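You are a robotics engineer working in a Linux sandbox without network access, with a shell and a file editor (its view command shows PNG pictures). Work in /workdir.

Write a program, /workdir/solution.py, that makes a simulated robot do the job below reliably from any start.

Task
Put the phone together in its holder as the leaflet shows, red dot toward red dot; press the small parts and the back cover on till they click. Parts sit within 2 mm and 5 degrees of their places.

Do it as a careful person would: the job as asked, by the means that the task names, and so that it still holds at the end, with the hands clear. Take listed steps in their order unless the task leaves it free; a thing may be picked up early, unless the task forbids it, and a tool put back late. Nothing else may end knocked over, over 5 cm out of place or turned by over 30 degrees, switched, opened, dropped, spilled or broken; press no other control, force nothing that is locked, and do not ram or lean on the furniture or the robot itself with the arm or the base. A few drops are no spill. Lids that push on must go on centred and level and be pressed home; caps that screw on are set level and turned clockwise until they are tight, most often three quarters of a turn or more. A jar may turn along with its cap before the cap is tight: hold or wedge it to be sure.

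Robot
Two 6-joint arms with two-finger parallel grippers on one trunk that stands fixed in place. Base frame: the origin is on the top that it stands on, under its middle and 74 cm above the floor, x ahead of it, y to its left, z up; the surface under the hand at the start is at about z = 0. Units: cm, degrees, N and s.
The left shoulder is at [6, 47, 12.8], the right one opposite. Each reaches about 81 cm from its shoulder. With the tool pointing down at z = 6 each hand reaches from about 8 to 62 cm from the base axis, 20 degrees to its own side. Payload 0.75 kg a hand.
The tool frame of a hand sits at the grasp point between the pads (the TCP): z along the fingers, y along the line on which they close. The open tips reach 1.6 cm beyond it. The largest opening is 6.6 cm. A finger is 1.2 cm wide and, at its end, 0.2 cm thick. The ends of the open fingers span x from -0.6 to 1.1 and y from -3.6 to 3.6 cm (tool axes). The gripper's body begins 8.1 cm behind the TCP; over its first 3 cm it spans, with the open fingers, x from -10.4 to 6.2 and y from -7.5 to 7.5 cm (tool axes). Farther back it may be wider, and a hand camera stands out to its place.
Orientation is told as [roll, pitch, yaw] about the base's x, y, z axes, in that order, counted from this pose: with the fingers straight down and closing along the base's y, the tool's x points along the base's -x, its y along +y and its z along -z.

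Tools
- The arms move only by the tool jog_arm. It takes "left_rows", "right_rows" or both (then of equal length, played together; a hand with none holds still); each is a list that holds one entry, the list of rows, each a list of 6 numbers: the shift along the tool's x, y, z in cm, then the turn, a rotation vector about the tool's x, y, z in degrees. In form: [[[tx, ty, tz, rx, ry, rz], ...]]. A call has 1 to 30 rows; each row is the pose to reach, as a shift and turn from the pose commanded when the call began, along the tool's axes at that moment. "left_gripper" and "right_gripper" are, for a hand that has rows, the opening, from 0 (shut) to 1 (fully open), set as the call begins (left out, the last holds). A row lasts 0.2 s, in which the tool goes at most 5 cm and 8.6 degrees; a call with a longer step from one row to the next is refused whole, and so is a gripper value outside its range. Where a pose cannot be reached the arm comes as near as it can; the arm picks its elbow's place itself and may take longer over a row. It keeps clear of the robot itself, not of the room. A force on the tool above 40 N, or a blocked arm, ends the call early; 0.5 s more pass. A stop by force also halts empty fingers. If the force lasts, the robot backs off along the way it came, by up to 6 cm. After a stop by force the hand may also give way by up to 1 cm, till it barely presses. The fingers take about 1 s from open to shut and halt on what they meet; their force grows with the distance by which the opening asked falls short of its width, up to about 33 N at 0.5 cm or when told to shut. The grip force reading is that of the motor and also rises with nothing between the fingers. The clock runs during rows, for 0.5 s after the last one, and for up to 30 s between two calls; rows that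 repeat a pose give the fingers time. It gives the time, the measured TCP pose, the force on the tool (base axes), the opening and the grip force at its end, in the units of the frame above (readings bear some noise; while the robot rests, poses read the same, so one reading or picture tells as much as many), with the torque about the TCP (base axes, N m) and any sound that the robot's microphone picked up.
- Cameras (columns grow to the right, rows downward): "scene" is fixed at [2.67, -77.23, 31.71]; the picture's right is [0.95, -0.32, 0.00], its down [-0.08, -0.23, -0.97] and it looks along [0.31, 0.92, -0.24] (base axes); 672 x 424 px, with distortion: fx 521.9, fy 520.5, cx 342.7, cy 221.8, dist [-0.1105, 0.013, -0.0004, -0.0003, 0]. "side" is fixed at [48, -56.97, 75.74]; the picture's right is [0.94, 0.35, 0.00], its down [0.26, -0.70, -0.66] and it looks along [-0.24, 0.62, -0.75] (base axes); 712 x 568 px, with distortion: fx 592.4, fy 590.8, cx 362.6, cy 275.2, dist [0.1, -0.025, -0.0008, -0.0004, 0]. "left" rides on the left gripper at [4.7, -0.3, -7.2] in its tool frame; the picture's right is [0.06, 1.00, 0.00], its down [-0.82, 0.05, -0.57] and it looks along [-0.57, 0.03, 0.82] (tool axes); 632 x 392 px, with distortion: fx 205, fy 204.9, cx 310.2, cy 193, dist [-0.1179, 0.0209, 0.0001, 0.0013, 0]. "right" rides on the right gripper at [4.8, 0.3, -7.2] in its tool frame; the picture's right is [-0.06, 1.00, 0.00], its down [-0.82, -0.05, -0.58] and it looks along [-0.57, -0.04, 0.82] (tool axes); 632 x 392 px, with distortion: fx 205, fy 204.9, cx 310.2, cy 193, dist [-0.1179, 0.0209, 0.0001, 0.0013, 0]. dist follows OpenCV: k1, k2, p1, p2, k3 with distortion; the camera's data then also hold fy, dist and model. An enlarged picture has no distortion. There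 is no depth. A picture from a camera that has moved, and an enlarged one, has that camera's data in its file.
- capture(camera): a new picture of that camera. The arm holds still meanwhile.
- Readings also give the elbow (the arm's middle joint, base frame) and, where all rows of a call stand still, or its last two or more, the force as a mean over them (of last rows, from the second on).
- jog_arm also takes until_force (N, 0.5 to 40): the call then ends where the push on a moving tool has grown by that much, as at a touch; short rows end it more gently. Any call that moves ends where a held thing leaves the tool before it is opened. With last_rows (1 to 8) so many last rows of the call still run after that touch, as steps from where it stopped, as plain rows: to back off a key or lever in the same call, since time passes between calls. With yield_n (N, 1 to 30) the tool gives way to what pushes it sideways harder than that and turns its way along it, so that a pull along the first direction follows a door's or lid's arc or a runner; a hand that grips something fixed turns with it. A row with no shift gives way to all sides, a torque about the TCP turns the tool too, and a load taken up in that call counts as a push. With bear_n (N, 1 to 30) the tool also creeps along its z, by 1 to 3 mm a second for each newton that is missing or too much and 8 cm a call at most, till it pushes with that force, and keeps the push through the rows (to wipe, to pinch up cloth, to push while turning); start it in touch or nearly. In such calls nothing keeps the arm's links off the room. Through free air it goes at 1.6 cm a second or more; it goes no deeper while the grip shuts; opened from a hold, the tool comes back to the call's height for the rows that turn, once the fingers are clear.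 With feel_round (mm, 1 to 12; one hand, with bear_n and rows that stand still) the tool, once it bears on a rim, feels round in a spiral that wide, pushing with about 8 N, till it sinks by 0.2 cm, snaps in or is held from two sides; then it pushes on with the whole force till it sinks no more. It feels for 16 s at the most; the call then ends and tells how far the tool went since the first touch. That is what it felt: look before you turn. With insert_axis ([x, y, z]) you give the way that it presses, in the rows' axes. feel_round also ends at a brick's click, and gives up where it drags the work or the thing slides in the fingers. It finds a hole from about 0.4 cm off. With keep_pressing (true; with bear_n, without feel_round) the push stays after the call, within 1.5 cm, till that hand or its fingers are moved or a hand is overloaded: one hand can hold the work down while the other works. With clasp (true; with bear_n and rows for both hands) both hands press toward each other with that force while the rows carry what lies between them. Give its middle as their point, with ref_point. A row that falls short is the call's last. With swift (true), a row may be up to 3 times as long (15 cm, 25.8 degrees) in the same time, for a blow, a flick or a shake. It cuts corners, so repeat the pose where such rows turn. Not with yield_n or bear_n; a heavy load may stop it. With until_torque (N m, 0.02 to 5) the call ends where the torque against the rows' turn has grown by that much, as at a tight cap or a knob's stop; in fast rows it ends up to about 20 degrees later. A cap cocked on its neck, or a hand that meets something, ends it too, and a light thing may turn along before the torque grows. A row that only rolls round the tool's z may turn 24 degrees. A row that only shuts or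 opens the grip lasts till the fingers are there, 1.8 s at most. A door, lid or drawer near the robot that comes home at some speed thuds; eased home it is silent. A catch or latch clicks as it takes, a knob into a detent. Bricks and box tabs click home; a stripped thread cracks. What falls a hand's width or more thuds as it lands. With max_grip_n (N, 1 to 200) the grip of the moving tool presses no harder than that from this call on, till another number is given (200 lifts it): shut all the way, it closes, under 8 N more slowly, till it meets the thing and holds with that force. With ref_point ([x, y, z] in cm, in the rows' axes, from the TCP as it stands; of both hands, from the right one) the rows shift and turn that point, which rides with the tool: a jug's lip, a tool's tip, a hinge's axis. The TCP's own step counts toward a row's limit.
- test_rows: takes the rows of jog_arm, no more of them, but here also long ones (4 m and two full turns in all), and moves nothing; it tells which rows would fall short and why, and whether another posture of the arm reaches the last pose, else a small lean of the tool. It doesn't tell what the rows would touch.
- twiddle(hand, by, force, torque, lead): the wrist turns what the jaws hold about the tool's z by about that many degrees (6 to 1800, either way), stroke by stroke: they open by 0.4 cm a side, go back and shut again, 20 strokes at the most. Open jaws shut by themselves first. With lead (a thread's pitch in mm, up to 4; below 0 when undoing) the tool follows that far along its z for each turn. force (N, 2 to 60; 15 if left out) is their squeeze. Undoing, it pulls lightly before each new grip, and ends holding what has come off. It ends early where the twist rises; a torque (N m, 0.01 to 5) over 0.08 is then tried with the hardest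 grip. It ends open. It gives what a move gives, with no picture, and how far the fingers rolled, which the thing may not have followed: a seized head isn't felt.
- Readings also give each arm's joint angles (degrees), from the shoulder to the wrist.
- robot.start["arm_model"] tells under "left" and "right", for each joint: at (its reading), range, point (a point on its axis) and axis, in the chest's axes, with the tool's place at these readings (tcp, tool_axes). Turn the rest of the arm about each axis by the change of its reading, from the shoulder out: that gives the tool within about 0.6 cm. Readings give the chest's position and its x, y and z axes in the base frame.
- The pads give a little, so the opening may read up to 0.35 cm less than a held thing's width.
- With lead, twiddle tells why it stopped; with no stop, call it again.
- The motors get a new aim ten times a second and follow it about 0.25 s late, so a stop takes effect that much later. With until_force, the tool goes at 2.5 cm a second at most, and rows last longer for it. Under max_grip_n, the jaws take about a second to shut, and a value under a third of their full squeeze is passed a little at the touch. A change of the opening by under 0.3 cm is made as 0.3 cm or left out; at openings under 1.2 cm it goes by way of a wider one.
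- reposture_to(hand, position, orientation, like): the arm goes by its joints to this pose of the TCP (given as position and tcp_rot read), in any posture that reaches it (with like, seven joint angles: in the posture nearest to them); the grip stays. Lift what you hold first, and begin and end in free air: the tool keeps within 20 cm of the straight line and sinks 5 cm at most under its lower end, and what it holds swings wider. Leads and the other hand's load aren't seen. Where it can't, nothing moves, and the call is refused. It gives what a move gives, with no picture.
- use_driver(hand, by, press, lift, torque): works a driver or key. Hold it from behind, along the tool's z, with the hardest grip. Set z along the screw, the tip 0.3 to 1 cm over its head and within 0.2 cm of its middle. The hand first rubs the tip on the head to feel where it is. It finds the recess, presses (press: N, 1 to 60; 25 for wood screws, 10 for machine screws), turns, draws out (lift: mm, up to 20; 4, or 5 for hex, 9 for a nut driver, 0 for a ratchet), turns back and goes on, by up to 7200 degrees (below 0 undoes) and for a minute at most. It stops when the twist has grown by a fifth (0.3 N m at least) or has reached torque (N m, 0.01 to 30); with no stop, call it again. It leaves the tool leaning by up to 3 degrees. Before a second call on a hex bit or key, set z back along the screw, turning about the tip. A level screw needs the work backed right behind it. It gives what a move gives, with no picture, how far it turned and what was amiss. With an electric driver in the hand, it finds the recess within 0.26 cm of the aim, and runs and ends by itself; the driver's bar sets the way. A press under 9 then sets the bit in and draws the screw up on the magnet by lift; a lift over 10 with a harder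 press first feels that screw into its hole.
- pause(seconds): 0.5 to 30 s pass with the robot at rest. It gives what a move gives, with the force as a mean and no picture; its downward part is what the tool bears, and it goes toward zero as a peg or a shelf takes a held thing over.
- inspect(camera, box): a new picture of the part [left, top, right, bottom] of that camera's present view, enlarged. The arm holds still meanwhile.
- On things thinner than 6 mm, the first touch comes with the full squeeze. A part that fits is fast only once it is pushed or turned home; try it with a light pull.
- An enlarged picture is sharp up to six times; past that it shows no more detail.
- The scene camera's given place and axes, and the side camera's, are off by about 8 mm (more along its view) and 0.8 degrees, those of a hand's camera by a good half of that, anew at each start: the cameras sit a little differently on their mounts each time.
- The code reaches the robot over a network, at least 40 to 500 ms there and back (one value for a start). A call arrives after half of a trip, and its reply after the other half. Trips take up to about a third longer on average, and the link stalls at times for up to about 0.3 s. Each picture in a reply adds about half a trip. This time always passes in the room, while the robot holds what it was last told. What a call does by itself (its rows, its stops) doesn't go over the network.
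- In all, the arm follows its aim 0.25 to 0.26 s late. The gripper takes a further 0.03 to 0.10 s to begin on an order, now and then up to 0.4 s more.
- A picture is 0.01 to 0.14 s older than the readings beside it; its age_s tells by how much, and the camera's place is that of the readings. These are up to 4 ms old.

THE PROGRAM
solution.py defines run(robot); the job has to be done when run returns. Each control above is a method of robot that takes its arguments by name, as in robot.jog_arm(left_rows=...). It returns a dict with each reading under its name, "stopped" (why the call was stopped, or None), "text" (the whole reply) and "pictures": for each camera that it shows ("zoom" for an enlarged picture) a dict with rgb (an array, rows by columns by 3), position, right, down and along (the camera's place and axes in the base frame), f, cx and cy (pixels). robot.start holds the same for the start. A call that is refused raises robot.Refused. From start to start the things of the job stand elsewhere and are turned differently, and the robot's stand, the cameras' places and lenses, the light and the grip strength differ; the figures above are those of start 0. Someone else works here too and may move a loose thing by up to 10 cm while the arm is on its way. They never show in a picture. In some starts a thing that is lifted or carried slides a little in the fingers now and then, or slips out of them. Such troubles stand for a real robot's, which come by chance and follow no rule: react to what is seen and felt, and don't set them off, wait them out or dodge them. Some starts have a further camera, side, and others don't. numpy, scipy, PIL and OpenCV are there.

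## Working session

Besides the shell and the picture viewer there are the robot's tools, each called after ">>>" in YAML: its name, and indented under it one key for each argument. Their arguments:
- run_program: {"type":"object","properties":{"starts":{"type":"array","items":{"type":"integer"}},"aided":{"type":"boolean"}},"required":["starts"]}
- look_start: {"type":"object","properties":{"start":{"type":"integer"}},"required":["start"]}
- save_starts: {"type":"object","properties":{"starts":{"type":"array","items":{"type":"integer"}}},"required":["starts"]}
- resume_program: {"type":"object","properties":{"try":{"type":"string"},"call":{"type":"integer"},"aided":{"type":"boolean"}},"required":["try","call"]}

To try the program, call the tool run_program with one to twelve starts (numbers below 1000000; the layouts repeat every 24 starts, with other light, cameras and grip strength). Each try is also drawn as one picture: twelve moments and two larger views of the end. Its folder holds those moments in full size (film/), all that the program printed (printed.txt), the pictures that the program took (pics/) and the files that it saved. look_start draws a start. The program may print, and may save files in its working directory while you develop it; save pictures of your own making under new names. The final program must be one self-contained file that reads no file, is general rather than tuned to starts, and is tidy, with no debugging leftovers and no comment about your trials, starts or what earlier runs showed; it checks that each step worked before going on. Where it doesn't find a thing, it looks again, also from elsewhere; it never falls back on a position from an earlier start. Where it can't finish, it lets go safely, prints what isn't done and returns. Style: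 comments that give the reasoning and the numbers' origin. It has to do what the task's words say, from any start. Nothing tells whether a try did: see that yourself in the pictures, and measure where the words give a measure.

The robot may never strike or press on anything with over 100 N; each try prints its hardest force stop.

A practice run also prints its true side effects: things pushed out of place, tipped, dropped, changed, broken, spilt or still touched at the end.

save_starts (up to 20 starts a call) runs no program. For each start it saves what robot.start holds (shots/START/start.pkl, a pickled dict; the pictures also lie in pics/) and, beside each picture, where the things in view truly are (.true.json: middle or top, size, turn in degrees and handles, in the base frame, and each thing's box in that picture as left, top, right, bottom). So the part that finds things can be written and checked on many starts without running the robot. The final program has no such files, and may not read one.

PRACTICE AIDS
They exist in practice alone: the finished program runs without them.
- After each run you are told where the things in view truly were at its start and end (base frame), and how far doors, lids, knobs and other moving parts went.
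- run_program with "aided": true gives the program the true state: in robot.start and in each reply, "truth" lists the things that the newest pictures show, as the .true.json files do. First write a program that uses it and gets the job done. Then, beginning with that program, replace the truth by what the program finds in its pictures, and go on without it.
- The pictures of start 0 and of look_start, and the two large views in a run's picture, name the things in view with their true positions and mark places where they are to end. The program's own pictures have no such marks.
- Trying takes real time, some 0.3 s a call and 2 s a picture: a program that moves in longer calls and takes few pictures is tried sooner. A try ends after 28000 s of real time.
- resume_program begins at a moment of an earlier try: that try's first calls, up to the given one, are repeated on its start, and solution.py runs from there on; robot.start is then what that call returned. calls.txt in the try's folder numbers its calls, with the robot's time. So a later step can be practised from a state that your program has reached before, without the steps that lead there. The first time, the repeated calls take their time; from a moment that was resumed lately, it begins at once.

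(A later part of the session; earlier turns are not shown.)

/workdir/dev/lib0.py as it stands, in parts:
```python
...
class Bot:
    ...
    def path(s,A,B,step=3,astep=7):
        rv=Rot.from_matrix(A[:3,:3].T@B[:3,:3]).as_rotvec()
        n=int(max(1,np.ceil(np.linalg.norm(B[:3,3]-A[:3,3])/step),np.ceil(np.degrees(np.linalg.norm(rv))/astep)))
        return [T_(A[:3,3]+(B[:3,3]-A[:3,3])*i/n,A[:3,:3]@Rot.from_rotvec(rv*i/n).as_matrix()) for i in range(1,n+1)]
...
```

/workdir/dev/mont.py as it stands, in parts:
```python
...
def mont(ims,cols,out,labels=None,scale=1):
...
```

```bash
cd /workdir; ls; ls dev dev/src; cat dev/src/a_geom.py; cat dev/src/b_edges.py
```

```text
dev
pics
runs
shots
solution.py
start0
dev:
a10.py
a11.py
a12.py
a13.py
a14.py
a15.py
a16.py
a17.py
a18.py
a19.py
a2.py
a20.py
a3.py
a3b.py
a4.py
a5.py
a6.py
a7.py
a8.py
a9.py
cal_tab.py
e1.py
e10.py
e11.py
e12.py
e13.py
e14.py
e15.py
e16.py
e17.py
e18.py
e2.py
e3.py
e4.py
e5.py
e6.py
e7.py
e8.py
e9.py
kin.py
leaf.png
lib0.py
m.png
m0.py
m0.txt
m1.py
mk.sh
mont.py
mont_left0.png
mont_left1.png
mont_right0.png
mont_right1.png
mont_scene0.png
mont_scene1.png
mont_side0.png
mont_side1.png
plot.py
rect.py
src
t1.py

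dev/src:
a_geom.py
b_edges.py
import cv2
import numpy as np
from scipy.optimize import least_squares
from scipy.spatial.transform import Rotation

inv = np.linalg.inv


# ---------------------------------------------------------------- poses (4 x 4, cm, degrees)

def pose(x=0.0, y=0.0, z=0.0, yaw=0.0):
    """A level pose."""
    return twist([x, y, z, 0, 0, yaw])


def twist(v):
    """The pose of a shift (cm) and a rotation vector (degrees)."""
    T = np.eye(4)
    T[:3, :3] = cv2.Rodrigues(np.radians(np.asarray(v[3:], float)))[0]
    T[:3, 3] = v[:3]
    return T


def untwist(T):
    return np.r_[T[:3, 3], Rotation.from_matrix(T[:3, :3]).as_rotvec(degrees=True)]


def frame_of(position, axes):
    """A pose from a place and three axes, which the readings give rounded."""
    T = np.eye(4)
    T[:3, :3] = Rotation.from_matrix(np.array(axes, float).T).as_matrix()
    T[:3, 3] = position
    return T


def apply(T, points):
    return np.asarray(points, float) @ T[:3, :3].T + T[:3, 3]


def yaw_of(T):
    return np.degrees(np.arctan2(T[1, 0], T[0, 0]))


def tilt_of(T):
    return np.degrees(np.arccos(min(1.0, abs(T[2, 2]))))


def wrap(angle, period=360):
    return (angle + period / 2) % period - period / 2


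# A hand with its fingers straight down and closing along y.
DOWN = np.diag([-1.0, 1.0, -1.0, 1.0])


# ---------------------------------------------------------------- edge models

# How the inside of an outline differs from its outside, as a direction in RGB. Only the sign along
# this direction is used, so the light's brightness and colour do not matter. ANY takes every step.
BLUE = np.array([-1.0, 0.0, 1.0]) / np.sqrt(2)
LIGHT = np.ones(3) / np.sqrt(3)
RED = np.array([2.0, -1.0, -1.0]) / np.sqrt(6)
GREEN = np.array([-1.0, 2.0, -1.0]) / np.sqrt(6)
WARM, DARK, ANY = -BLUE, -LIGHT, np.zeros(3)


class Outline:
    """A rectangle with round corners (a circle where they meet), as points on its edge.

    z is one height, or (foot, top) for an upright side: of such a side the camera sees the foot
    against the background where it faces the camera, and the top elsewhere.
    """

    def __init__(self, x, y, length, width, radius, z, contrast, step=0.1, corners=True):
        a, b = length / 2 - radius, width / 2 - radius
        spots, normals = [], []
        for k, (cx, cy, run) in enumerate([(a, b, b), (-a, b, a), (-a, -b, b), (a, -b, a)]):
            n = np.array([np.cos(k * np.pi / 2), np.sin(k * np.pi / 2)])
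            for s in self.spread(2 * run, step):
                spots.append([cx, cy] + radius * n + 2 * run * s * np.array([n[1], -n[0]]))
                normals.append(n)
            for s in self.spread(radius * np.pi / 2 if corners else 0, step):
                n = np.array([np.cos((k + s) * np.pi / 2), np.sin((k + s) * np.pi / 2)])
                spots.append([cx, cy] + radius * n)
                normals.append(n)
        spots, count = np.array(spots) + [x, y], len(spots)
        self.foot = np.c_[spots, np.full(count, np.min(z))]
        self.top = np.c_[spots, np.full(count, np.max(z))]
        self.normal = np.c_[normals, np.zeros(count)]
        self.contrast = np.tile(contrast, (count, 1))

    @staticmethod
    def spread(length, step):
        count = int(np.ceil(length / step - 0.05))
        return (np.arange(count) + 0.5) / max(count, 1)


class Shape:
    """A rigid thing: its outlines, and boxes (x, y, length, width, foot, top) that hide others."""

    FIELDS = ("foot", "top", "normal", "contrast")

    def __init__(self, outlines, boxes=()):
        for name in self.FIELDS:
            setattr(self, name, np.vstack([getattr(o, name) for o in outlines]))
        self.boxes = [(np.array([x - a / 2, y - b / 2, z0]), np.array([x + a / 2, y + b / 2, z1]))
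                      for x, y, a, b, z0, z1 in boxes]

    def hides(self, eye, points, margin=0.0):
        """Which points lie behind a box, seen from eye; all in this shape's own frame."""
        hidden = np.zeros(len(points), bool)
        ray = eye - points
        ray[np.abs(ray) < 1e-9] = 1e-9
        grow = np.array([margin, margin, 0.0]) - 0.015  # a box does not hide its own edges
        for low, high in self.boxes:
            t0, t1 = (low - grow - points) / ray, (high + grow - points) / ray
            enter, leave = np.minimum(t0, t1).max(1), np.maximum(t0, t1).min(1)
            hidden |= (enter < leave) & (leave > 0) & (enter < 1)
        return hidden


# ---------------------------------------------------------------- pictures

class View:
    """An enlarged picture, which has no distortion. Poses here are in the camera's frame."""

    def __init__(self, picture):
        self.rgb = np.asarray(picture["rgb"])[..., :3].astype(np.float32)
        self.f, self.centre = picture["f"], np.array([picture["cx"], picture["cy"]])
        self.read = frame_of(picture["position"], [picture[k] for k in ("right", "down", "along")])
        self.size = np.array(self.rgb.shape[1::-1])
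        self.masked = np.zeros(self.rgb.shape[:2], np.uint8)

    def project(self, points):
        return self.centre + self.f * points[..., :2] / np.maximum(points[..., 2:], 0.1)

    def rays(self, pixels):
        flat = (np.asarray(pixels, float) - self.centre) / self.f
        return np.concatenate([flat, np.ones(flat.shape[:-1] + (1,))], -1)

    def colours(self, pixels):
        pixels = pixels.astype(np.float32)
        return cv2.remap(self.rgb, pixels[..., 0], pixels[..., 1], cv2.INTER_LINEAR,
                         borderMode=cv2.BORDER_REPLICATE)

    def free(self, pixels):
        """Which pixels lie in the picture and not on the fingers."""
        inside = ((pixels > 3) & (pixels < self.size - 4)).all(-1)
        u, v = np.moveaxis(np.where(inside[..., None], pixels, 0).round().astype(int), -1, 0)
        return inside & (self.masked[v, u] == 0)

    def edges(self, bodies, others=()):
        """The visible edge points of (shape, pose) pairs: place, direction and contrast."""
        found = []
        for shape, T in bodies:
            facing = ((inv(T)[:3, 3] - shape.top) * shape.normal).sum(1) > 0
            points = apply(T, np.where(facing[:, None], shape.foot, shape.top))
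            keep = self.free(self.project(points)) & (points[:, 2] > 1)
            for other, U in [*bodies, *others]:
                own = other is shape and U is T
                W = inv(U)
                keep[keep] = ~other.hides(W[:3, 3], apply(W, points[keep]), 0 if own else 0.04)
            along = np.cross([0, 0, 1.0], shape.normal) @ T[:3, :3].T
            found.append((points[keep], along[keep], shape.contrast[keep]))
        return [np.vstack(column) for column in zip(*found)]

    def across(self, points, along):
        """The pixels of edge points and their outward normals in the picture."""
        pixels = self.project(points)
        step = self.project(points + 0.01 * along) - pixels
        step /= np.linalg.norm(step, axis=1, keepdims=True) + 1e-12
        return pixels, np.c_[-step[:, 1], step[:, 0]]

    def steps(self, pixels, normals, contrast, reach):
        """Where within reach (pixels) along each normal the colour steps most, and how strongly."""
        offsets = np.arange(-reach - 2.5, reach + 2.6, 0.5)
        line = pixels[:, None] + offsets[:, None] * normals[:, None]
        side = np.c_[normals[:, 1], -normals[:, 0]][:, None]
        profile = sum(self.colours(line + s * side) for s in (-1.2, 0, 1.2)) / 3
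        fall = (profile[:, :-4] + profile[:, 1:-3] - profile[:, 3:-1] - profile[:, 4:]) / 2
        strength = np.where(contrast.any(1)[:, None], np.einsum("nkc,nc->nk", fall, contrast),
                            np.linalg.norm(fall, axis=2))
        offsets, middle = offsets[3:-3], strength[:, 1:-1]
        peak = (middle >= strength[:, :-2]) & (middle > strength[:, 2:]) & self.free(line[:, 3:-3])
        worth = np.where(peak, np.sqrt(np.maximum(middle, 0)), 0)
        best = (worth * np.exp(-0.5 * (offsets / reach) ** 2)).argmax(1)
        row = np.arange(len(best))
        left, mid, right = (strength[row, best + i] for i in range(3))
        fine = 0.25 * (left - right) / np.minimum(left - 2 * mid + right, -1e-6)
        return offsets[best] + np.clip(fine, -0.5, 0.5), worth[row, best] ** 2

    def slopes(self, points, normals, pivot):
        """Pixels moved along the normals for each cm and degree of a twist about pivot."""
        depth = points[:, 2:]
        pull = self.f / depth * np.c_[normals, -(normals * points[:, :2]).sum(1) / depth[:, 0]]
        turn = np.radians(np.cross(points - pivot[:3, 3], pull))
        return np.c_[pull @ pivot[:3, :3], turn @ pivot[:3, :3]]

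    def fit(self, bodies, pivot, spread, reaches, others=()):
        """Moves the bodies as one onto the picture's edges.

        spread holds the doubt (3 in cm, 3 in degrees) about the given poses in the frame pivot, and
        reaches the search widths in pixels, coarse to fine. Returns the move, in the camera's
        frame, and the share of the visible edge points that were found within a pixel.
        """
        move, prior = np.eye(4), np.diag(1 / np.square(spread))
        for reach in reaches:
            moved = [(shape, move @ T) for shape, T in bodies]
            points, along, contrast = self.edges(moved, others)
            if len(points) < 12:
                return np.eye(4), 0.0
            pixels, normals = self.across(points, along)
            offset, strength = self.steps(pixels, normals, contrast, reach)
            J = self.slopes(points, normals, move @ pivot)
            so_far = untwist(inv(pivot) @ move @ pivot)
            # Neighbouring points share their errors, so each counts for less than it scatters.
            trust = np.clip((strength - NOISE) / (3 * NOISE), 0, 1) / max(0.7, reach / 4) ** 2
            change = np.zeros(6)
            for width in np.geomspace(1.5 * reach, max(1.0, reach / 3), 5):
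                w = trust * np.maximum(0, 1 - ((offset - J @ change) / width) ** 2) ** 2
                change = np.linalg.solve(J.T @ (w[:, None] * J) + prior,
                                         J.T @ (w * offset) - prior @ so_far)
            move = move @ pivot @ twist(change) @ inv(pivot)
        found = (np.abs(offset - J @ change) < 1.0) & (strength > NOISE)
        return move, found.mean()


NOISE = 6.0  # grey levels: steps below this are grain
```

```bash
cd /workdir; cat dev/lib0.py dev/kin.py dev/mk.sh dev/e17.py dev/e18.py dev/cal_tab.py dev/t1.py dev/mont.py
```

```text
import numpy as np, pickle, time
from PIL import Image
from scipy.spatial.transform import Rotation as Rot
R0=np.diag([-1.,1,-1])
def rpy2R(r): return Rot.from_euler('xyz',r,degrees=True).as_matrix()@R0
def R2rpy(R): return Rot.from_matrix(R@R0).as_euler('xyz',degrees=True)
def T_(p,R):
    T=np.eye(4);T[:3,:3]=R;T[:3,3]=p;return T
def pose(p,r): return T_(p,rpy2R(r))
inv=np.linalg.inv
class Bot:
    def __init__(s,robot):
        s.r=robot; s.last=robot.start; s.log=[]; s.pics=[]
        s.cmd={}
        for h in('left','right'):
            s.cmd[h]=pose(np.array(s.last[h+'_position'])+[0,0,.5],[0,0,0])
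    def meas(s,h): return pose(s.last[h+'_position'],s.last[h+'_tcp_rot'])
    def rows(s,h,Ts):
        C=inv(s.cmd[h]); out=[]
        for T in Ts:
            D=C@T; out.append([float(x) for x in np.r_[D[:3,3],Rot.from_matrix(D[:3,:3]).as_rotvec(degrees=True)]])
        return out
    def play(s,h,Ts,grip=None,**kw):
        if grip is not None: kw[h+'_gripper']=grip
        kw[h+'_rows']=[s.rows(h,Ts)]
        s.last=s.r.jog_arm(**kw); s.cmd[h]=Ts[-1]
        s.log.append(dict(h=h,cmd=Ts[-1],kw=kw,r={k:v for k,v in s.last.items() if k!='pictures'}))
        if s.last['stopped']: print('STOPPED',s.last['stopped'])
        return s.last
    def path(s,A,B,step=3,astep=7):
        rv=Rot.from_matrix(A[:3,:3].T@B[:3,:3]).as_rotvec()
        n=int(max(1,np.ceil(np.linalg.norm(B[:3,3]-A[:3,3])/step),np.ceil(np.degrees(np.linalg.norm(rv))/astep)))
        return [T_(A[:3,3]+(B[:3,3]-A[:3,3])*i/n,A[:3,:3]@Rot.from_rotvec(rv*i/n).as_matrix()) for i in range(1,n+1)]
    def go(s,h,T,grip=None,hold=1,step=3,**kw):
        P=s.path(s.cmd[h],T,step)+[T]*hold
        for i in range(0,len(P),30): r=s.play(h,P[i:i+30],grip,**kw)
        return r
    def shot(s,cam,box=None,tag=''):
        r=s.r.capture(camera=cam) if box is None else s.r.inspect(camera=cam,box=[int(b) for b in box])
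        p=dict(r['pictures'][cam if box is None else 'zoom']); p['cam']=cam;p['box']=box;p['tag']=tag
        p['read']={k:v for k,v in s.last.items() if k not in('pictures','text','arm_model')}
        p['truth']=r.get('truth'); p['ncall']=len(s.log)
        s.pics.append(p); return p
    def save(s): pickle.dump(dict(log=s.log,pics=s.pics,start={k:v for k,v in s.r.start.items() if k!='pictures'}),open('data.pkl','wb'))
import numpy as np
from scipy.spatial.transform import Rotation as Rot
from lib0 import *
class Kin:
    def __init__(s,m,chest=(0,0,12.8)):
        k=[0,1,3,4,5,6]; s.at=np.array(m['at'])[k]; s.pt=np.array(m['point'])[k]+chest; s.ax=np.array(m['axis'])[k]; s.ax/=np.linalg.norm(s.ax,axis=1)[:,None]
        s.T0=T_(np.array(m['tcp'])+chest,Rot.from_matrix(np.array(m['tool_axes']).T).as_matrix())
    def fk(s,q,jac=False):
        T=np.eye(4);A=[];P=[]
        for a,p,d in zip(s.ax,s.pt,np.radians(q-s.at)):
            A.append(T[:3,:3]@a);P.append(T[:3,:3]@p+T[:3,3])
            R=Rot.from_rotvec(a*d).as_matrix(); T=T@T_(p-R@p,R)
        T=T@s.T0
        if not jac: return T
        A=np.array(A);P=np.array(P)
        return T,np.vstack([np.cross(A,T[:3,3]-P).T,A.T])*np.pi/180
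    def ik(s,T,q):
        q=np.array(q,float)
        for _ in range(20):
            F,J=s.fk(q,True); e=np.r_[T[:3,3]-F[:3,3],Rot.from_matrix(T[:3,:3]@F[:3,:3].T).as_rotvec()]
            q+=np.linalg.solve(J,e)
            if abs(e).max()<1e-6: break
        return q
cd /workdir/dev; (cat lib0.py; sed '/^from lib0/d' kin.py; cat $1) > ../solution.py
def run(robot):
    b=Bot(robot); rec=[]; rng=np.random.default_rng(1); raw=[]
    A=np.array([.025,.02,.045])
    CFG={'a':dict(xm=.6,k=.8,wb=.1,big=.22,g=.3,T=30),'b':dict(xm=.75,k=.8,wb=.05,big=.3,g=.3,T=15),'c':dict(xm=.6,k=.6,wb=.15,big=.15,g=.15,T=15),
         'd':dict(xm=.5,k=1.,wb=.0,big=.22,g=.4,T=30)}
    for h,sg in(('left',1),('right',-1)):
        K=Kin(robot.start['arm_model'][h])
        J=lambda:np.array(b.last[h+'_joint angles'])[[0,1,3,4,5,6]]
        qm=lambda:K.ik(b.meas(h),J())
        o='right' if h=='left' else 'left'
        b.go(o,pose([30,-40*sg,22],[0,0,0]))
        P0=np.array([28,3,11]) if h=='left' else np.array([25,-25,11]); P=list(P0+[0,0,3.])
        b.last=robot.reposture_to(hand=h,position=P,orientation=[0,0,0]); b.cmd[h]=pose(P,[0,0,0])
        for rep in range(6):
          for name,c in CFG.items():
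            g=P0+rng.normal(size=3)*1.5; G=pose(g,[0,0,0]); qg=K.ik(G,J()); Jg=K.fk(qg,True)[1]
            B6=np.array([.33,-Jg[2,1]*.6+.3,.55,.15,.15,.2])
            sj=np.array([0,1.1*Jg[2,1],-.47,0,-.05,0]); b.go(h,K.fk(qg+sj),step=1,hold=0); E=[]; I=np.zeros(6); t0=b.last['time_s']
            for i in range(16):
                p=np.array(b.last[h+'_position']); e=g-p; q=qm(); d=qg-q
                E.append(np.r_[e*10,b.last[h+'_tcp_rot'],b.last['time_s']-t0])
                if abs(e).max()>c['big'] or abs(d).max()>.9:
                    b.go(h,K.fk(qg+sj+.85*B6*np.tanh(d/.2)),step=.4,hold=0); continue
                # big joints: z first, then tilt
                db=d[:3].copy(); db[:3]=np.sign(db)*np.maximum(abs(db)-.1,0)*[1,0,0]; 
                db[2]=np.sign(d[2])*max(abs(d[2])-.2,0); left=e[2]-Jg[2,2]*db[2]; db[1:]+=left/(Jg[2,1]+.7*Jg[2,2])*np.array([1,.7])
                xm=c['xm']*B6[:3]; t=np.clip(np.max(abs(db[1:])/(A*xm)[1:]),1,c['T']/5+.6); xb=np.clip(db/(A*t),-xm,xm); ex=xb*A*t
                dw=np.linalg.solve(Jg[:2,3:5],e[:2]-Jg[:2,:3]@ex); dw=np.r_[dw,d[5]-d[0]+ex[0]]
                I[3:]+=c['g']*np.clip(dw,-.2,.2)
                x=np.r_[xb,c['k']*dw+c['wb']*np.tanh(dw/.05)]+I
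                b.play(h,[K.fk(q+sj+x)]*int(np.clip((t-.6)*5,1,30)))
            rec.append((h,name,np.array(E)))
    pickle.dump(rec,open('rec.pkl','wb'))
def run(robot):
    b=Bot(robot)
    for h,sg in(('left',1),('right',-1)):
        P=[28,42*sg,26]; b.last=robot.reposture_to(hand=h,position=P,orientation=[0,0,0]); b.cmd[h]=pose(P,[0,0,0])
    for h,sg in(('left',1),('right',-1)):
        for P in([26,24,32],[14,24,32],[22,3,28]):
            b.go(h,pose([P[0],P[1]*sg,P[2]],[0,0,0])); b.shot(h,[0,0,632,392],'survey')
        b.go(h,pose([28,42*sg,26],[0,0,0]))
        for o in(1,.6,.3,0,1):
            b.go(h,b.cmd[h],grip=o,hold=3); b.shot(h,[160,90,460,276],f'open {o}')
            if o==1: b.shot(h,[205,95,415,225],f'open {o}')
    b.save()
# name: list of [x,y,l,w,r,zfoot,ztop,contrast,step,corners,label]; z=0 is the pedestal's top (table for sites)
def O(label,x,y,l,w,r,z,c,step=.1,corners=True,free='',):
    z0,z1=(z,z) if not isinstance(z,tuple) else z
    return dict(label=label,v=[x,y,l,w,r,z0,z1],flat=not isinstance(z,tuple),c=c,step=step,corners=corners,free=free)
def C(label,x,y,d,z,c,step=.1,free=''): return O(label,x,y,d,d,d/2,z,c,step,True,free)
TAB={
'holder':[O('pad',0,0,15.4,7.8,.06,(.6,2.0),'BLUE',.3,False,'lw01'),C('dot',8.6,0,1.3,.6,'RED',.15,'xd1'),
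          *[C('hex',sx*8.7,sy*4.3,.33,.62,'DARK',.1,'xy1') for sx in(1,-1) for sy in(1,-1)],
          *[O('stop',sx*4.83,sy*3.55,1.8,.6,0,2.0,'WARM',.15,False,'xylw') for sx in(1,-1) for sy in(1,-1)],
          *[O('end',sx*7.35,0,.6,3.6,0,2.0,'WARM',.15,False,'xlw') for sx in(1,-1)]],
'lboard':[O('out',0,0,21,20,.8,(0,.4),'BLUE',.5,True,'r1')],
'rboard':[O('out',0,0,27,20,.8,(0,.4),'BLUE',.5,True,'r')],
'frame':[O('out',0,0,14,6.4,.9,(0,.85),'DARK',.25,True,'lwr01'),O('patch',-1,0,5,4.2,0,.2,'DARK',.2,True,'xlw1'),C('dot',4.7,0,1.3,.2,'RED',.15,'xd1'),
         O('floor',0,0,13.6,6,.7,.2,'LIGHT',.25,True,'lwr1'),O('rib1',-4.5,0,.24,5.6,0,(.2,.5),'DARK',.25,False,'xl1'),O('rib2',2.35,0,.24,5.6,0,(.2,.5),'DARK',.25,False,'xl1')],
'main':[O('out',0,0,4.3,5.9,.7,(0,.1),'ANY',.15,False,'lw01'),O('chip1',-1.03,-1.6,1.3,1.3,0,.25,'DARK',.1,True,'xylw1'),O('chip2',.29,-1.3,.9,.9,0,.25,'DARK',.1,True,'xylw1'),
        O('gold',-1.66,.32,.6,1.0,0,.12,'WARM',.1,True,'xylw1'),O('boss',-.38,-1.59,3,2,0,(.1,.15),'ANY',.15,True,'xylw')],
'charge':[O('out',0,0,2.1,5.9,.7,(0,.1),'ANY',.15,False,'lw01'),O('gold',.52,.31,.6,1.0,0,.12,'WARM',.1,True,'xylw1'),O('usb',-.69,.08,.64,.84,.1,(.1,.35),'WARM',.1,False,'xylw1')],
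'lcam':[O('top',0,0,1.6,1.6,0,.3,'ANY',.1,True,'lw1'),C('lens',0,0,1.2,(.3,.4),'DARK',.1,'d01')],
'scam':[O('top',0,0,1.3,1.3,0,.3,'ANY',.1,True,'lw1'),C('lens',0,0,.98,(.3,.4),'DARK',.1,'d01')],
'motor':[O('top',0,0,1.6,1.0,0,.3,'RED',.1,True,'lw1'),O('mark',0,0,1,.6,.2,.31,'-RED',.1,True,'lwr1')],
'speaker':[O('out',0,0,1.6,1.5,0,(0,.35),'DARK',.1,True,'lw01'),O('mark',0,0,1.2,1.1,.2,.36,'LIGHT',.1,True,'lwr1')],
'shield':[O('out',0,0,3.2,2.2,0,(-.1,.12),'ANY',.1,True,'lw01'),*[C('hole',x,y,.14,.12,'DARK',.06,'xy1') for x in(-1.15,-.69,-.23,.23,.69,1.15) for y in(-.6,0,.6)]],
'strip':[O('orange',0,0,7.5,1,0,.08,'WARM',.1,True,'lw1'),O('out',0,0,8.7,1,0,.08,'ANY',.1,True,'lw1')],
'battery':[O('out',0,0,6.5,5.9,0,.4,'ANY',.2,True,'lw1'),O('band',2.95,0,.6,5.9,0,.4,'WARM',.2,True,'xlw1'),O('green',1.65,2.3,1.5,1.2,.45,.4,'GREEN',.1,True,'xylwr1')],
'cover':[O('out',0,0,14,6.4,.9,(0,.1),'DARK',.25,True,'lwr01'),C('ring1',3.62,1.88,1.64,.2,'LIGHT',.1,'xyd1'),C('lens1',3.62,1.88,1.1,.2,'DARK',.1,'xyd1'),C('ring2',5.53,1.88,1.36,.2,'LIGHT',.1,'xyd1'),C('lens2',5.53,1.88,.9,.2,'DARK',.1,'xyd1')],
}
BOX={'holder':[(0,0,15.4,7.8,.6,2.0)]+[(sx*4.83,sy*3.55,1.6,.4,2,2.35) for sx in(1,-1) for sy in(1,-1)]+[(sx*7.35,0,.4,3.4,2,2.35) for sx in(1,-1)],
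 'frame':[(0,s*3.1,12.4,.2,0,.85) for s in(1,-1)]+[(s*6.9,0,.2,4.8,0,.85) for s in(1,-1)],
 'main':[(0,0,4.3,5.9,0,.1)],'charge':[(0,0,2.1,5.9,0,.1)],'battery':[(0,0,6.5,5.9,0,.39)],'cover':[(0,0,13.4,5.8,0,.1)]}
SLOT={'frame':('lboard',0,-5.2),'main':('lboard',-6.57,4.8),'lcam':('lboard',.98,4.8),'scam':('lboard',6.6,4.8),
 'charge':('rboard',-10.85,4.55),'speaker':('rboard',-5.4,2.2),'motor':('rboard',-5.42,7.0),'shield':('rboard',5.22,7.0),'strip':('rboard',5.22,2.2),'battery':('rboard',8.66,-5.55),'cover':('rboard',-5.15,-5.62)}
def shape_of(name,tab=None):
    outs=[]
    for o in (tab or TAB)[name]:
        v=o['v']; outs.append(Outline(*v[:5],(v[5],v[6]) if not o['flat'] else v[6],eval(o['c']),o['step'],o['corners']))
    return Shape(outs,BOX.get(name,()))
def draw(view,bodies,others=(),scale=1):
    im=np.clip(view.rgb,0,255).astype('u1').copy()
    if scale!=1: im=cv2.resize(im,None,fx=scale,fy=scale,interpolation=cv2.INTER_CUBIC)
    p,a,c=view.edges(bodies,others)
    if len(p):
        px,n=view.across(p,a); off,st=view.steps(px,n,c,3)
        for q,o,s in zip(px,off,st):
            q=(q+.5)*scale-.5
            cv2.circle(im,(int(q[0]*16),int(q[1]*16)),14,(0,255,0) if abs(o)<1 and s>NOISE else (255,0,255),-1,cv2.LINE_AA,4)
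    return im
import pickle,time
for f in('src/a_geom.py','src/b_edges.py','cal_tab.py'): exec(open(f).read())
from mont import mont
np.set_printoptions(precision=2,suppress=True,linewidth=200)
d=pickle.load(open('../runs/006_start0/data.pkl','rb'))
S={n:shape_of(n) for n in TAB}
W={'lboard':pose(33.2,30.4,0,-79),'rboard':pose(30.3,-21.4,0,-84),'holder':pose(30.5,6,0,-88)}
for n,(b,x,y) in SLOT.items(): W[n]=W[b]@pose(x,y,1.4)
ims=[]
for i in[1,4,7,10,13,16,28,43,46]:
    v=View(d['pics'][i]); C=inv(v.read); t=time.time()
    site='holder' if i<9 else 'lboard' if i<27 else 'rboard'
    names=[site]+[n for n in SLOT if SLOT[n][0]==site]
    B=[(S[n],C@W[n]) for n in names]
    m,q=v.fit(B,np.eye(4),[1,1,1,4,4,4],[60,40,30,20,12,8,5,3,2])
    print(i,untwist(m),q,time.time()-t)
    ims.append(draw(v,[(s,m@T) for s,T in B]))
mont(ims,3,'m.png')
import pickle,sys,numpy as np,cv2
from PIL import Image
def mont(ims,cols,out,labels=None,scale=1):
    h=max(i.shape[0] for i in ims); w=max(i.shape[1] for i in ims)
    rows=-(-len(ims)//cols); M=np.zeros((rows*h,cols*w,3),np.uint8)
    for k,im in enumerate(ims):
        im=np.ascontiguousarray(im).copy()
        if labels: cv2.putText(im,str(labels[k]),(4,im.shape[0]-6),0,0.55,(255,255,0),1,cv2.LINE_AA)
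        M[k//cols*h:k//cols*h+im.shape[0],k%cols*w:k%cols*w+im.shape[1]]=im
    if scale!=1: M=cv2.resize(M,None,fx=scale,fy=scale,interpolation=cv2.INTER_AREA if scale<1 else cv2.INTER_CUBIC)
    Image.fromarray(M).save(out)
if __name__=='__main__':
    d=pickle.load(open(sys.argv[1]+'/data.pkl','rb')); idx=eval('list('+sys.argv[2]+')')
    mont([d['pics'][i]['rgb'] for i in idx],int(sys.argv[3]),'dev/m.png',[f"{i} {d['pics'][i]['tag']}" for i in idx],float(sys.argv[4]) if len(sys.argv)>4 else 1)
```

View /workdir/start0/pics/000_side.png

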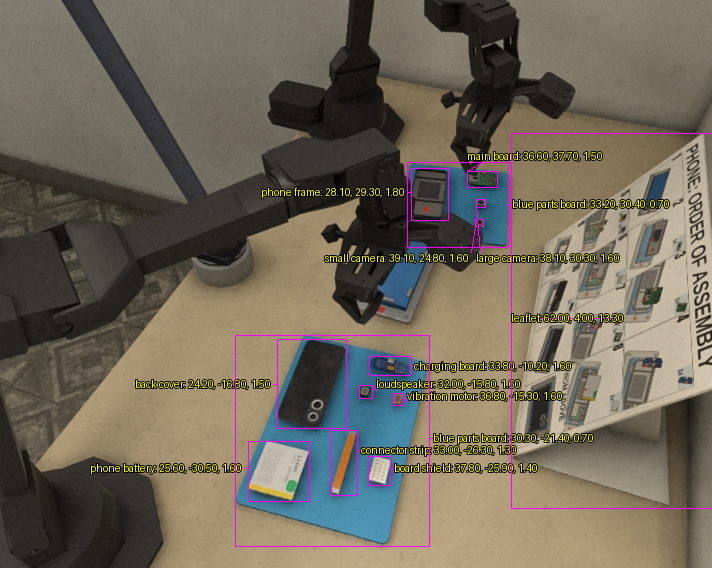

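```bash
cd /workdir; python3 dev/mont.py runs/024_start0 "[0,1,2,3,5,7]" 2; python3 - <<'E'
import pickle,glob
for s in range(24):
    d=pickle.load(open(f'shots/{s}/start.pkl','rb'))
    print(s,d['left_opening'],d['right_opening'],d['left_position'],d['right_position'],list(d['pictures']))
E
```

```text
0 6.61 6.61 [37.3, 18.68, 21.48] [32.23, -14.21, 21.51] ['scene', 'right', 'left', 'side']
1 6.6 6.6 [34.26, 8.43, 21.32] [28.09, -21.58, 31.02] ['scene', 'right', 'left', 'side']
2 6.6 6.6 [34.55, 7.03, 21.36] [35.79, -21.44, 21.56] ['scene', 'right', 'left', 'side']
3 6.61 6.61 [34.76, 5.34, 21.3] [30.04, -18.52, 25.35] ['scene', 'right', 'left', 'side']
4 6.6 6.6 [28.23, 6.24, 27.18] [35.96, -28.88, 21.62] ['scene', 'right', 'left', 'side']
5 6.6 6.6 [33.83, 10.03, 21.4] [30.73, -17.26, 24.38] ['scene', 'right', 'left', 'side']
6 6.59 6.59 [28.35, 5.02, 25.81] [34.26, -23.89, 26.36] ['scene', 'right', 'left', 'side']
7 6.6 6.6 [33.72, 10.39, 21.42] [30.12, -18.42, 25.47] ['scene', 'right', 'left', 'side']
8 6.6 6.6 [34.38, 7.93, 21.38] [33.13, -25.46, 25.21] ['scene', 'right', 'left', 'side']
9 6.6 6.6 [33.57, 10.81, 21.38] [29.25, -20.01, 30.02] ['scene', 'right', 'left', 'side']
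10 6.59 6.59 [31.64, 15.65, 24.39] [36.89, -19.45, 21.52] ['scene', 'right', 'left', 'side']
11 6.6 6.6 [34.99, 3.95, 21.3] [44.51, -38.34, 21.53] ['scene', 'right', 'left', 'side']
12 6.6 6.6 [39.55, 24.65, 21.5] [33.38, -10.98, 21.46] ['scene', 'right', 'left', 'side']
13 6.6 6.6 [34.48, 7.33, 21.35] [30.75, -28.32, 26.38] ['scene', 'right', 'left', 'side']
14 6.61 6.61 [34.97, 4.57, 21.31] [31.13, -27.96, 28.95] ['scene', 'right', 'left', 'side']
15 6.6 6.6 [34.66, 5.98, 21.29] [39.2, -35.05, 25.88] ['scene', 'right', 'left', 'side']
16 6.61 6.61 [29.98, 18.86, 26.27] [33.74, -9.8, 21.34] ['scene', 'right', 'left', 'side']
17 6.59 6.59 [34.07, 9.13, 23.96] [37.59, -34.46, 24.69] ['scene', 'right', 'left', 'side']
18 6.6 6.6 [36.21, 20.91, 21.55] [33.33, -11.13, 21.44] ['scene', 'right', 'left', 'side']
19 6.6 6.6 [28.74, 0.16, 21.34] [31.75, -27.27, 29.39] ['scene', 'right', 'left', 'side']
20 6.59 6.59 [34.57, 6.96, 21.39] [35.12, -22.59, 24.57] ['scene', 'right', 'left', 'side']
21 6.6 6.6 [35.03, 3.95, 21.32] [29.31, -19.87, 30.55] ['scene', 'right', 'left', 'side']
22 6.59 6.59 [30.09, 18.61, 28.49] [32.21, -14.17, 21.54] ['scene', 'right', 'left', 'side']
23 6.6 6.6 [34.14, 8.69, 21.4] [41.19, -26.92, 21.51] ['scene', 'right', 'left', 'side']
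```

View /workdir/dev/m.png

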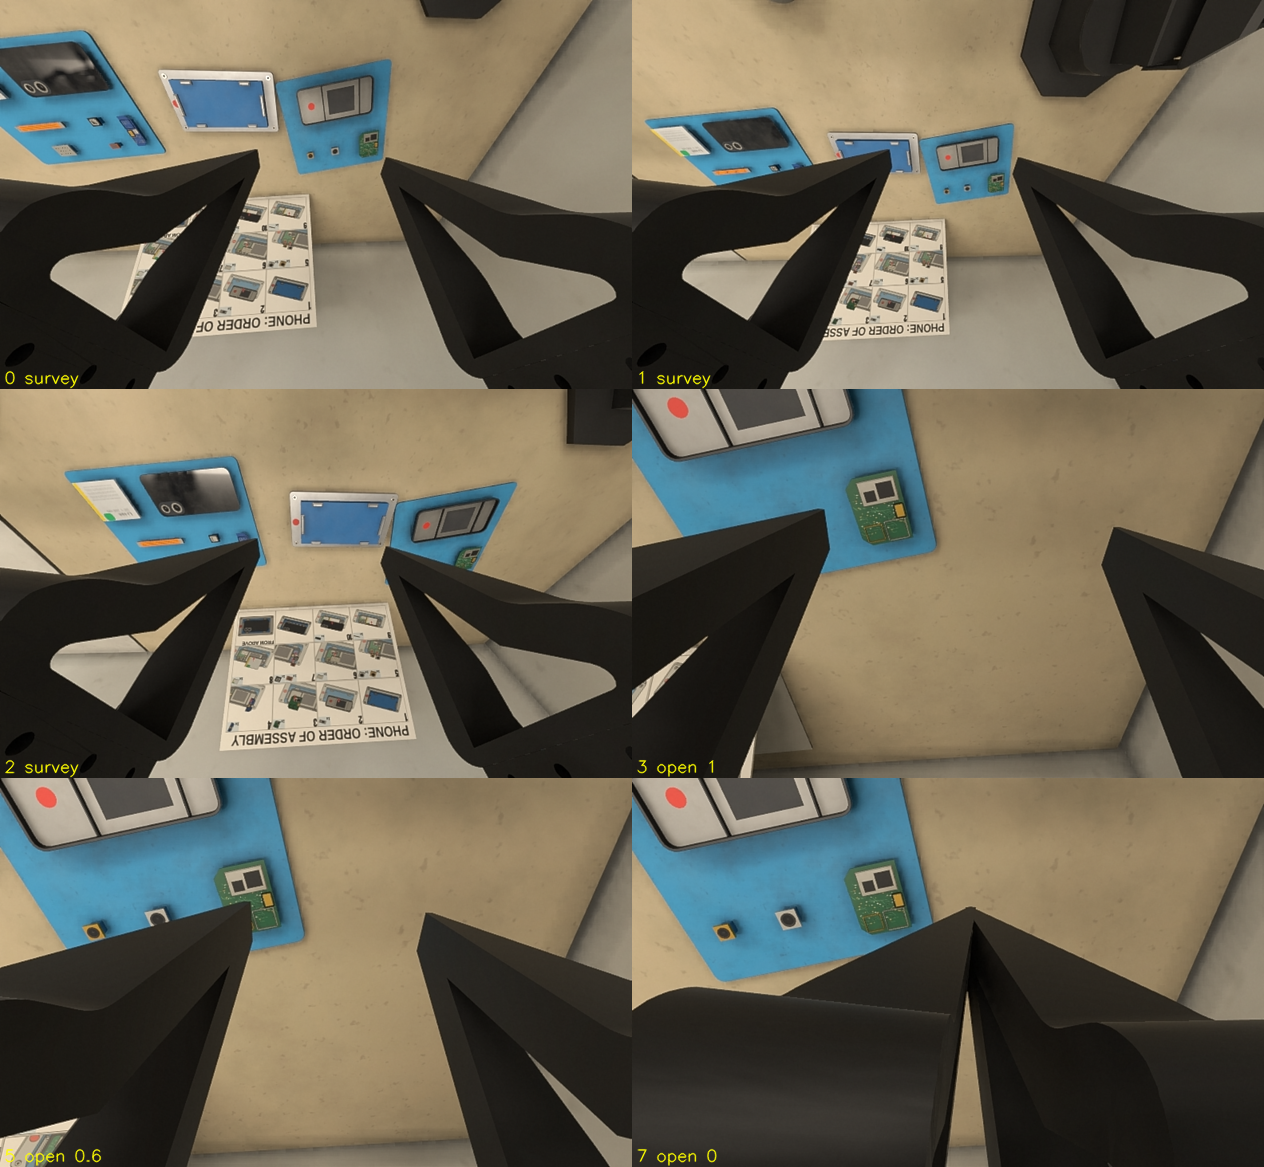

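```bash
cd /workdir; python3 - <<'E'
import pickle,sys
sys.path.insert(0,'dev')
from mont import mont
ims=[];lab=[]
for s in (0,5,10,15):
    d=pickle.load(open(f'runs/024_start{s}/data.pkl','rb'))
    for i in (0,10):
        p=d['pics'][i]; print(s,i,p['f'],p['cx'],p['cy'],p['rgb'].shape,p['read']['left_opening'],p['read']['right_opening'],[k for k in p if k not in('rgb','read')])
        ims.append(p['rgb']);lab.append(f'{s} {i}')
mont(ims,2,'dev/m.png',lab,0.8)
E
```

```text
0 0 172.3 313.3 192.1 (389, 632, 3) 6.61 6.61 ['position', 'right', 'down', 'along', 'f', 'cx', 'cy', 'age_s', 'cam', 'box', 'tag', 'truth', 'ncall']
0 10 172.3 313.3 192.1 (389, 632, 3) 6.61 6.61 ['position', 'right', 'down', 'along', 'f', 'cx', 'cy', 'age_s', 'cam', 'box', 'tag', 'truth', 'ncall']
5 0 172.3 313.3 192.1 (389, 632, 3) 6.6 6.6 ['position', 'right', 'down', 'along', 'f', 'cx', 'cy', 'age_s', 'cam', 'box', 'tag', 'truth', 'ncall']
5 10 172.3 313.3 192.1 (389, 632, 3) 6.6 6.6 ['position', 'right', 'down', 'along', 'f', 'cx', 'cy', 'age_s', 'cam', 'box', 'tag', 'truth', 'ncall']
10 0 172.3 313.3 192.1 (389, 632, 3) 6.59 6.59 ['position', 'right', 'down', 'along', 'f', 'cx', 'cy', 'age_s', 'cam', 'box', 'tag', 'truth', 'ncall']
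10 10 172.3 313.3 192.1 (389, 632, 3) 6.59 6.59 ['position', 'right', 'down', 'along', 'f', 'cx', 'cy', 'age_s', 'cam', 'box', 'tag', 'truth', 'ncall']
15 0 172.3 313.3 192.1 (389, 632, 3) 6.6 6.6 ['position', 'right', 'down', 'along', 'f', 'cx', 'cy', 'age_s', 'cam', 'box', 'tag', 'truth', 'ncall']
15 10 172.3 313.3 192.1 (389, 632, 3) 6.57 6.6 ['position', 'right', 'down', 'along', 'f', 'cx', 'cy', 'age_s', 'cam', 'box', 'tag', 'truth', 'ncall']
```

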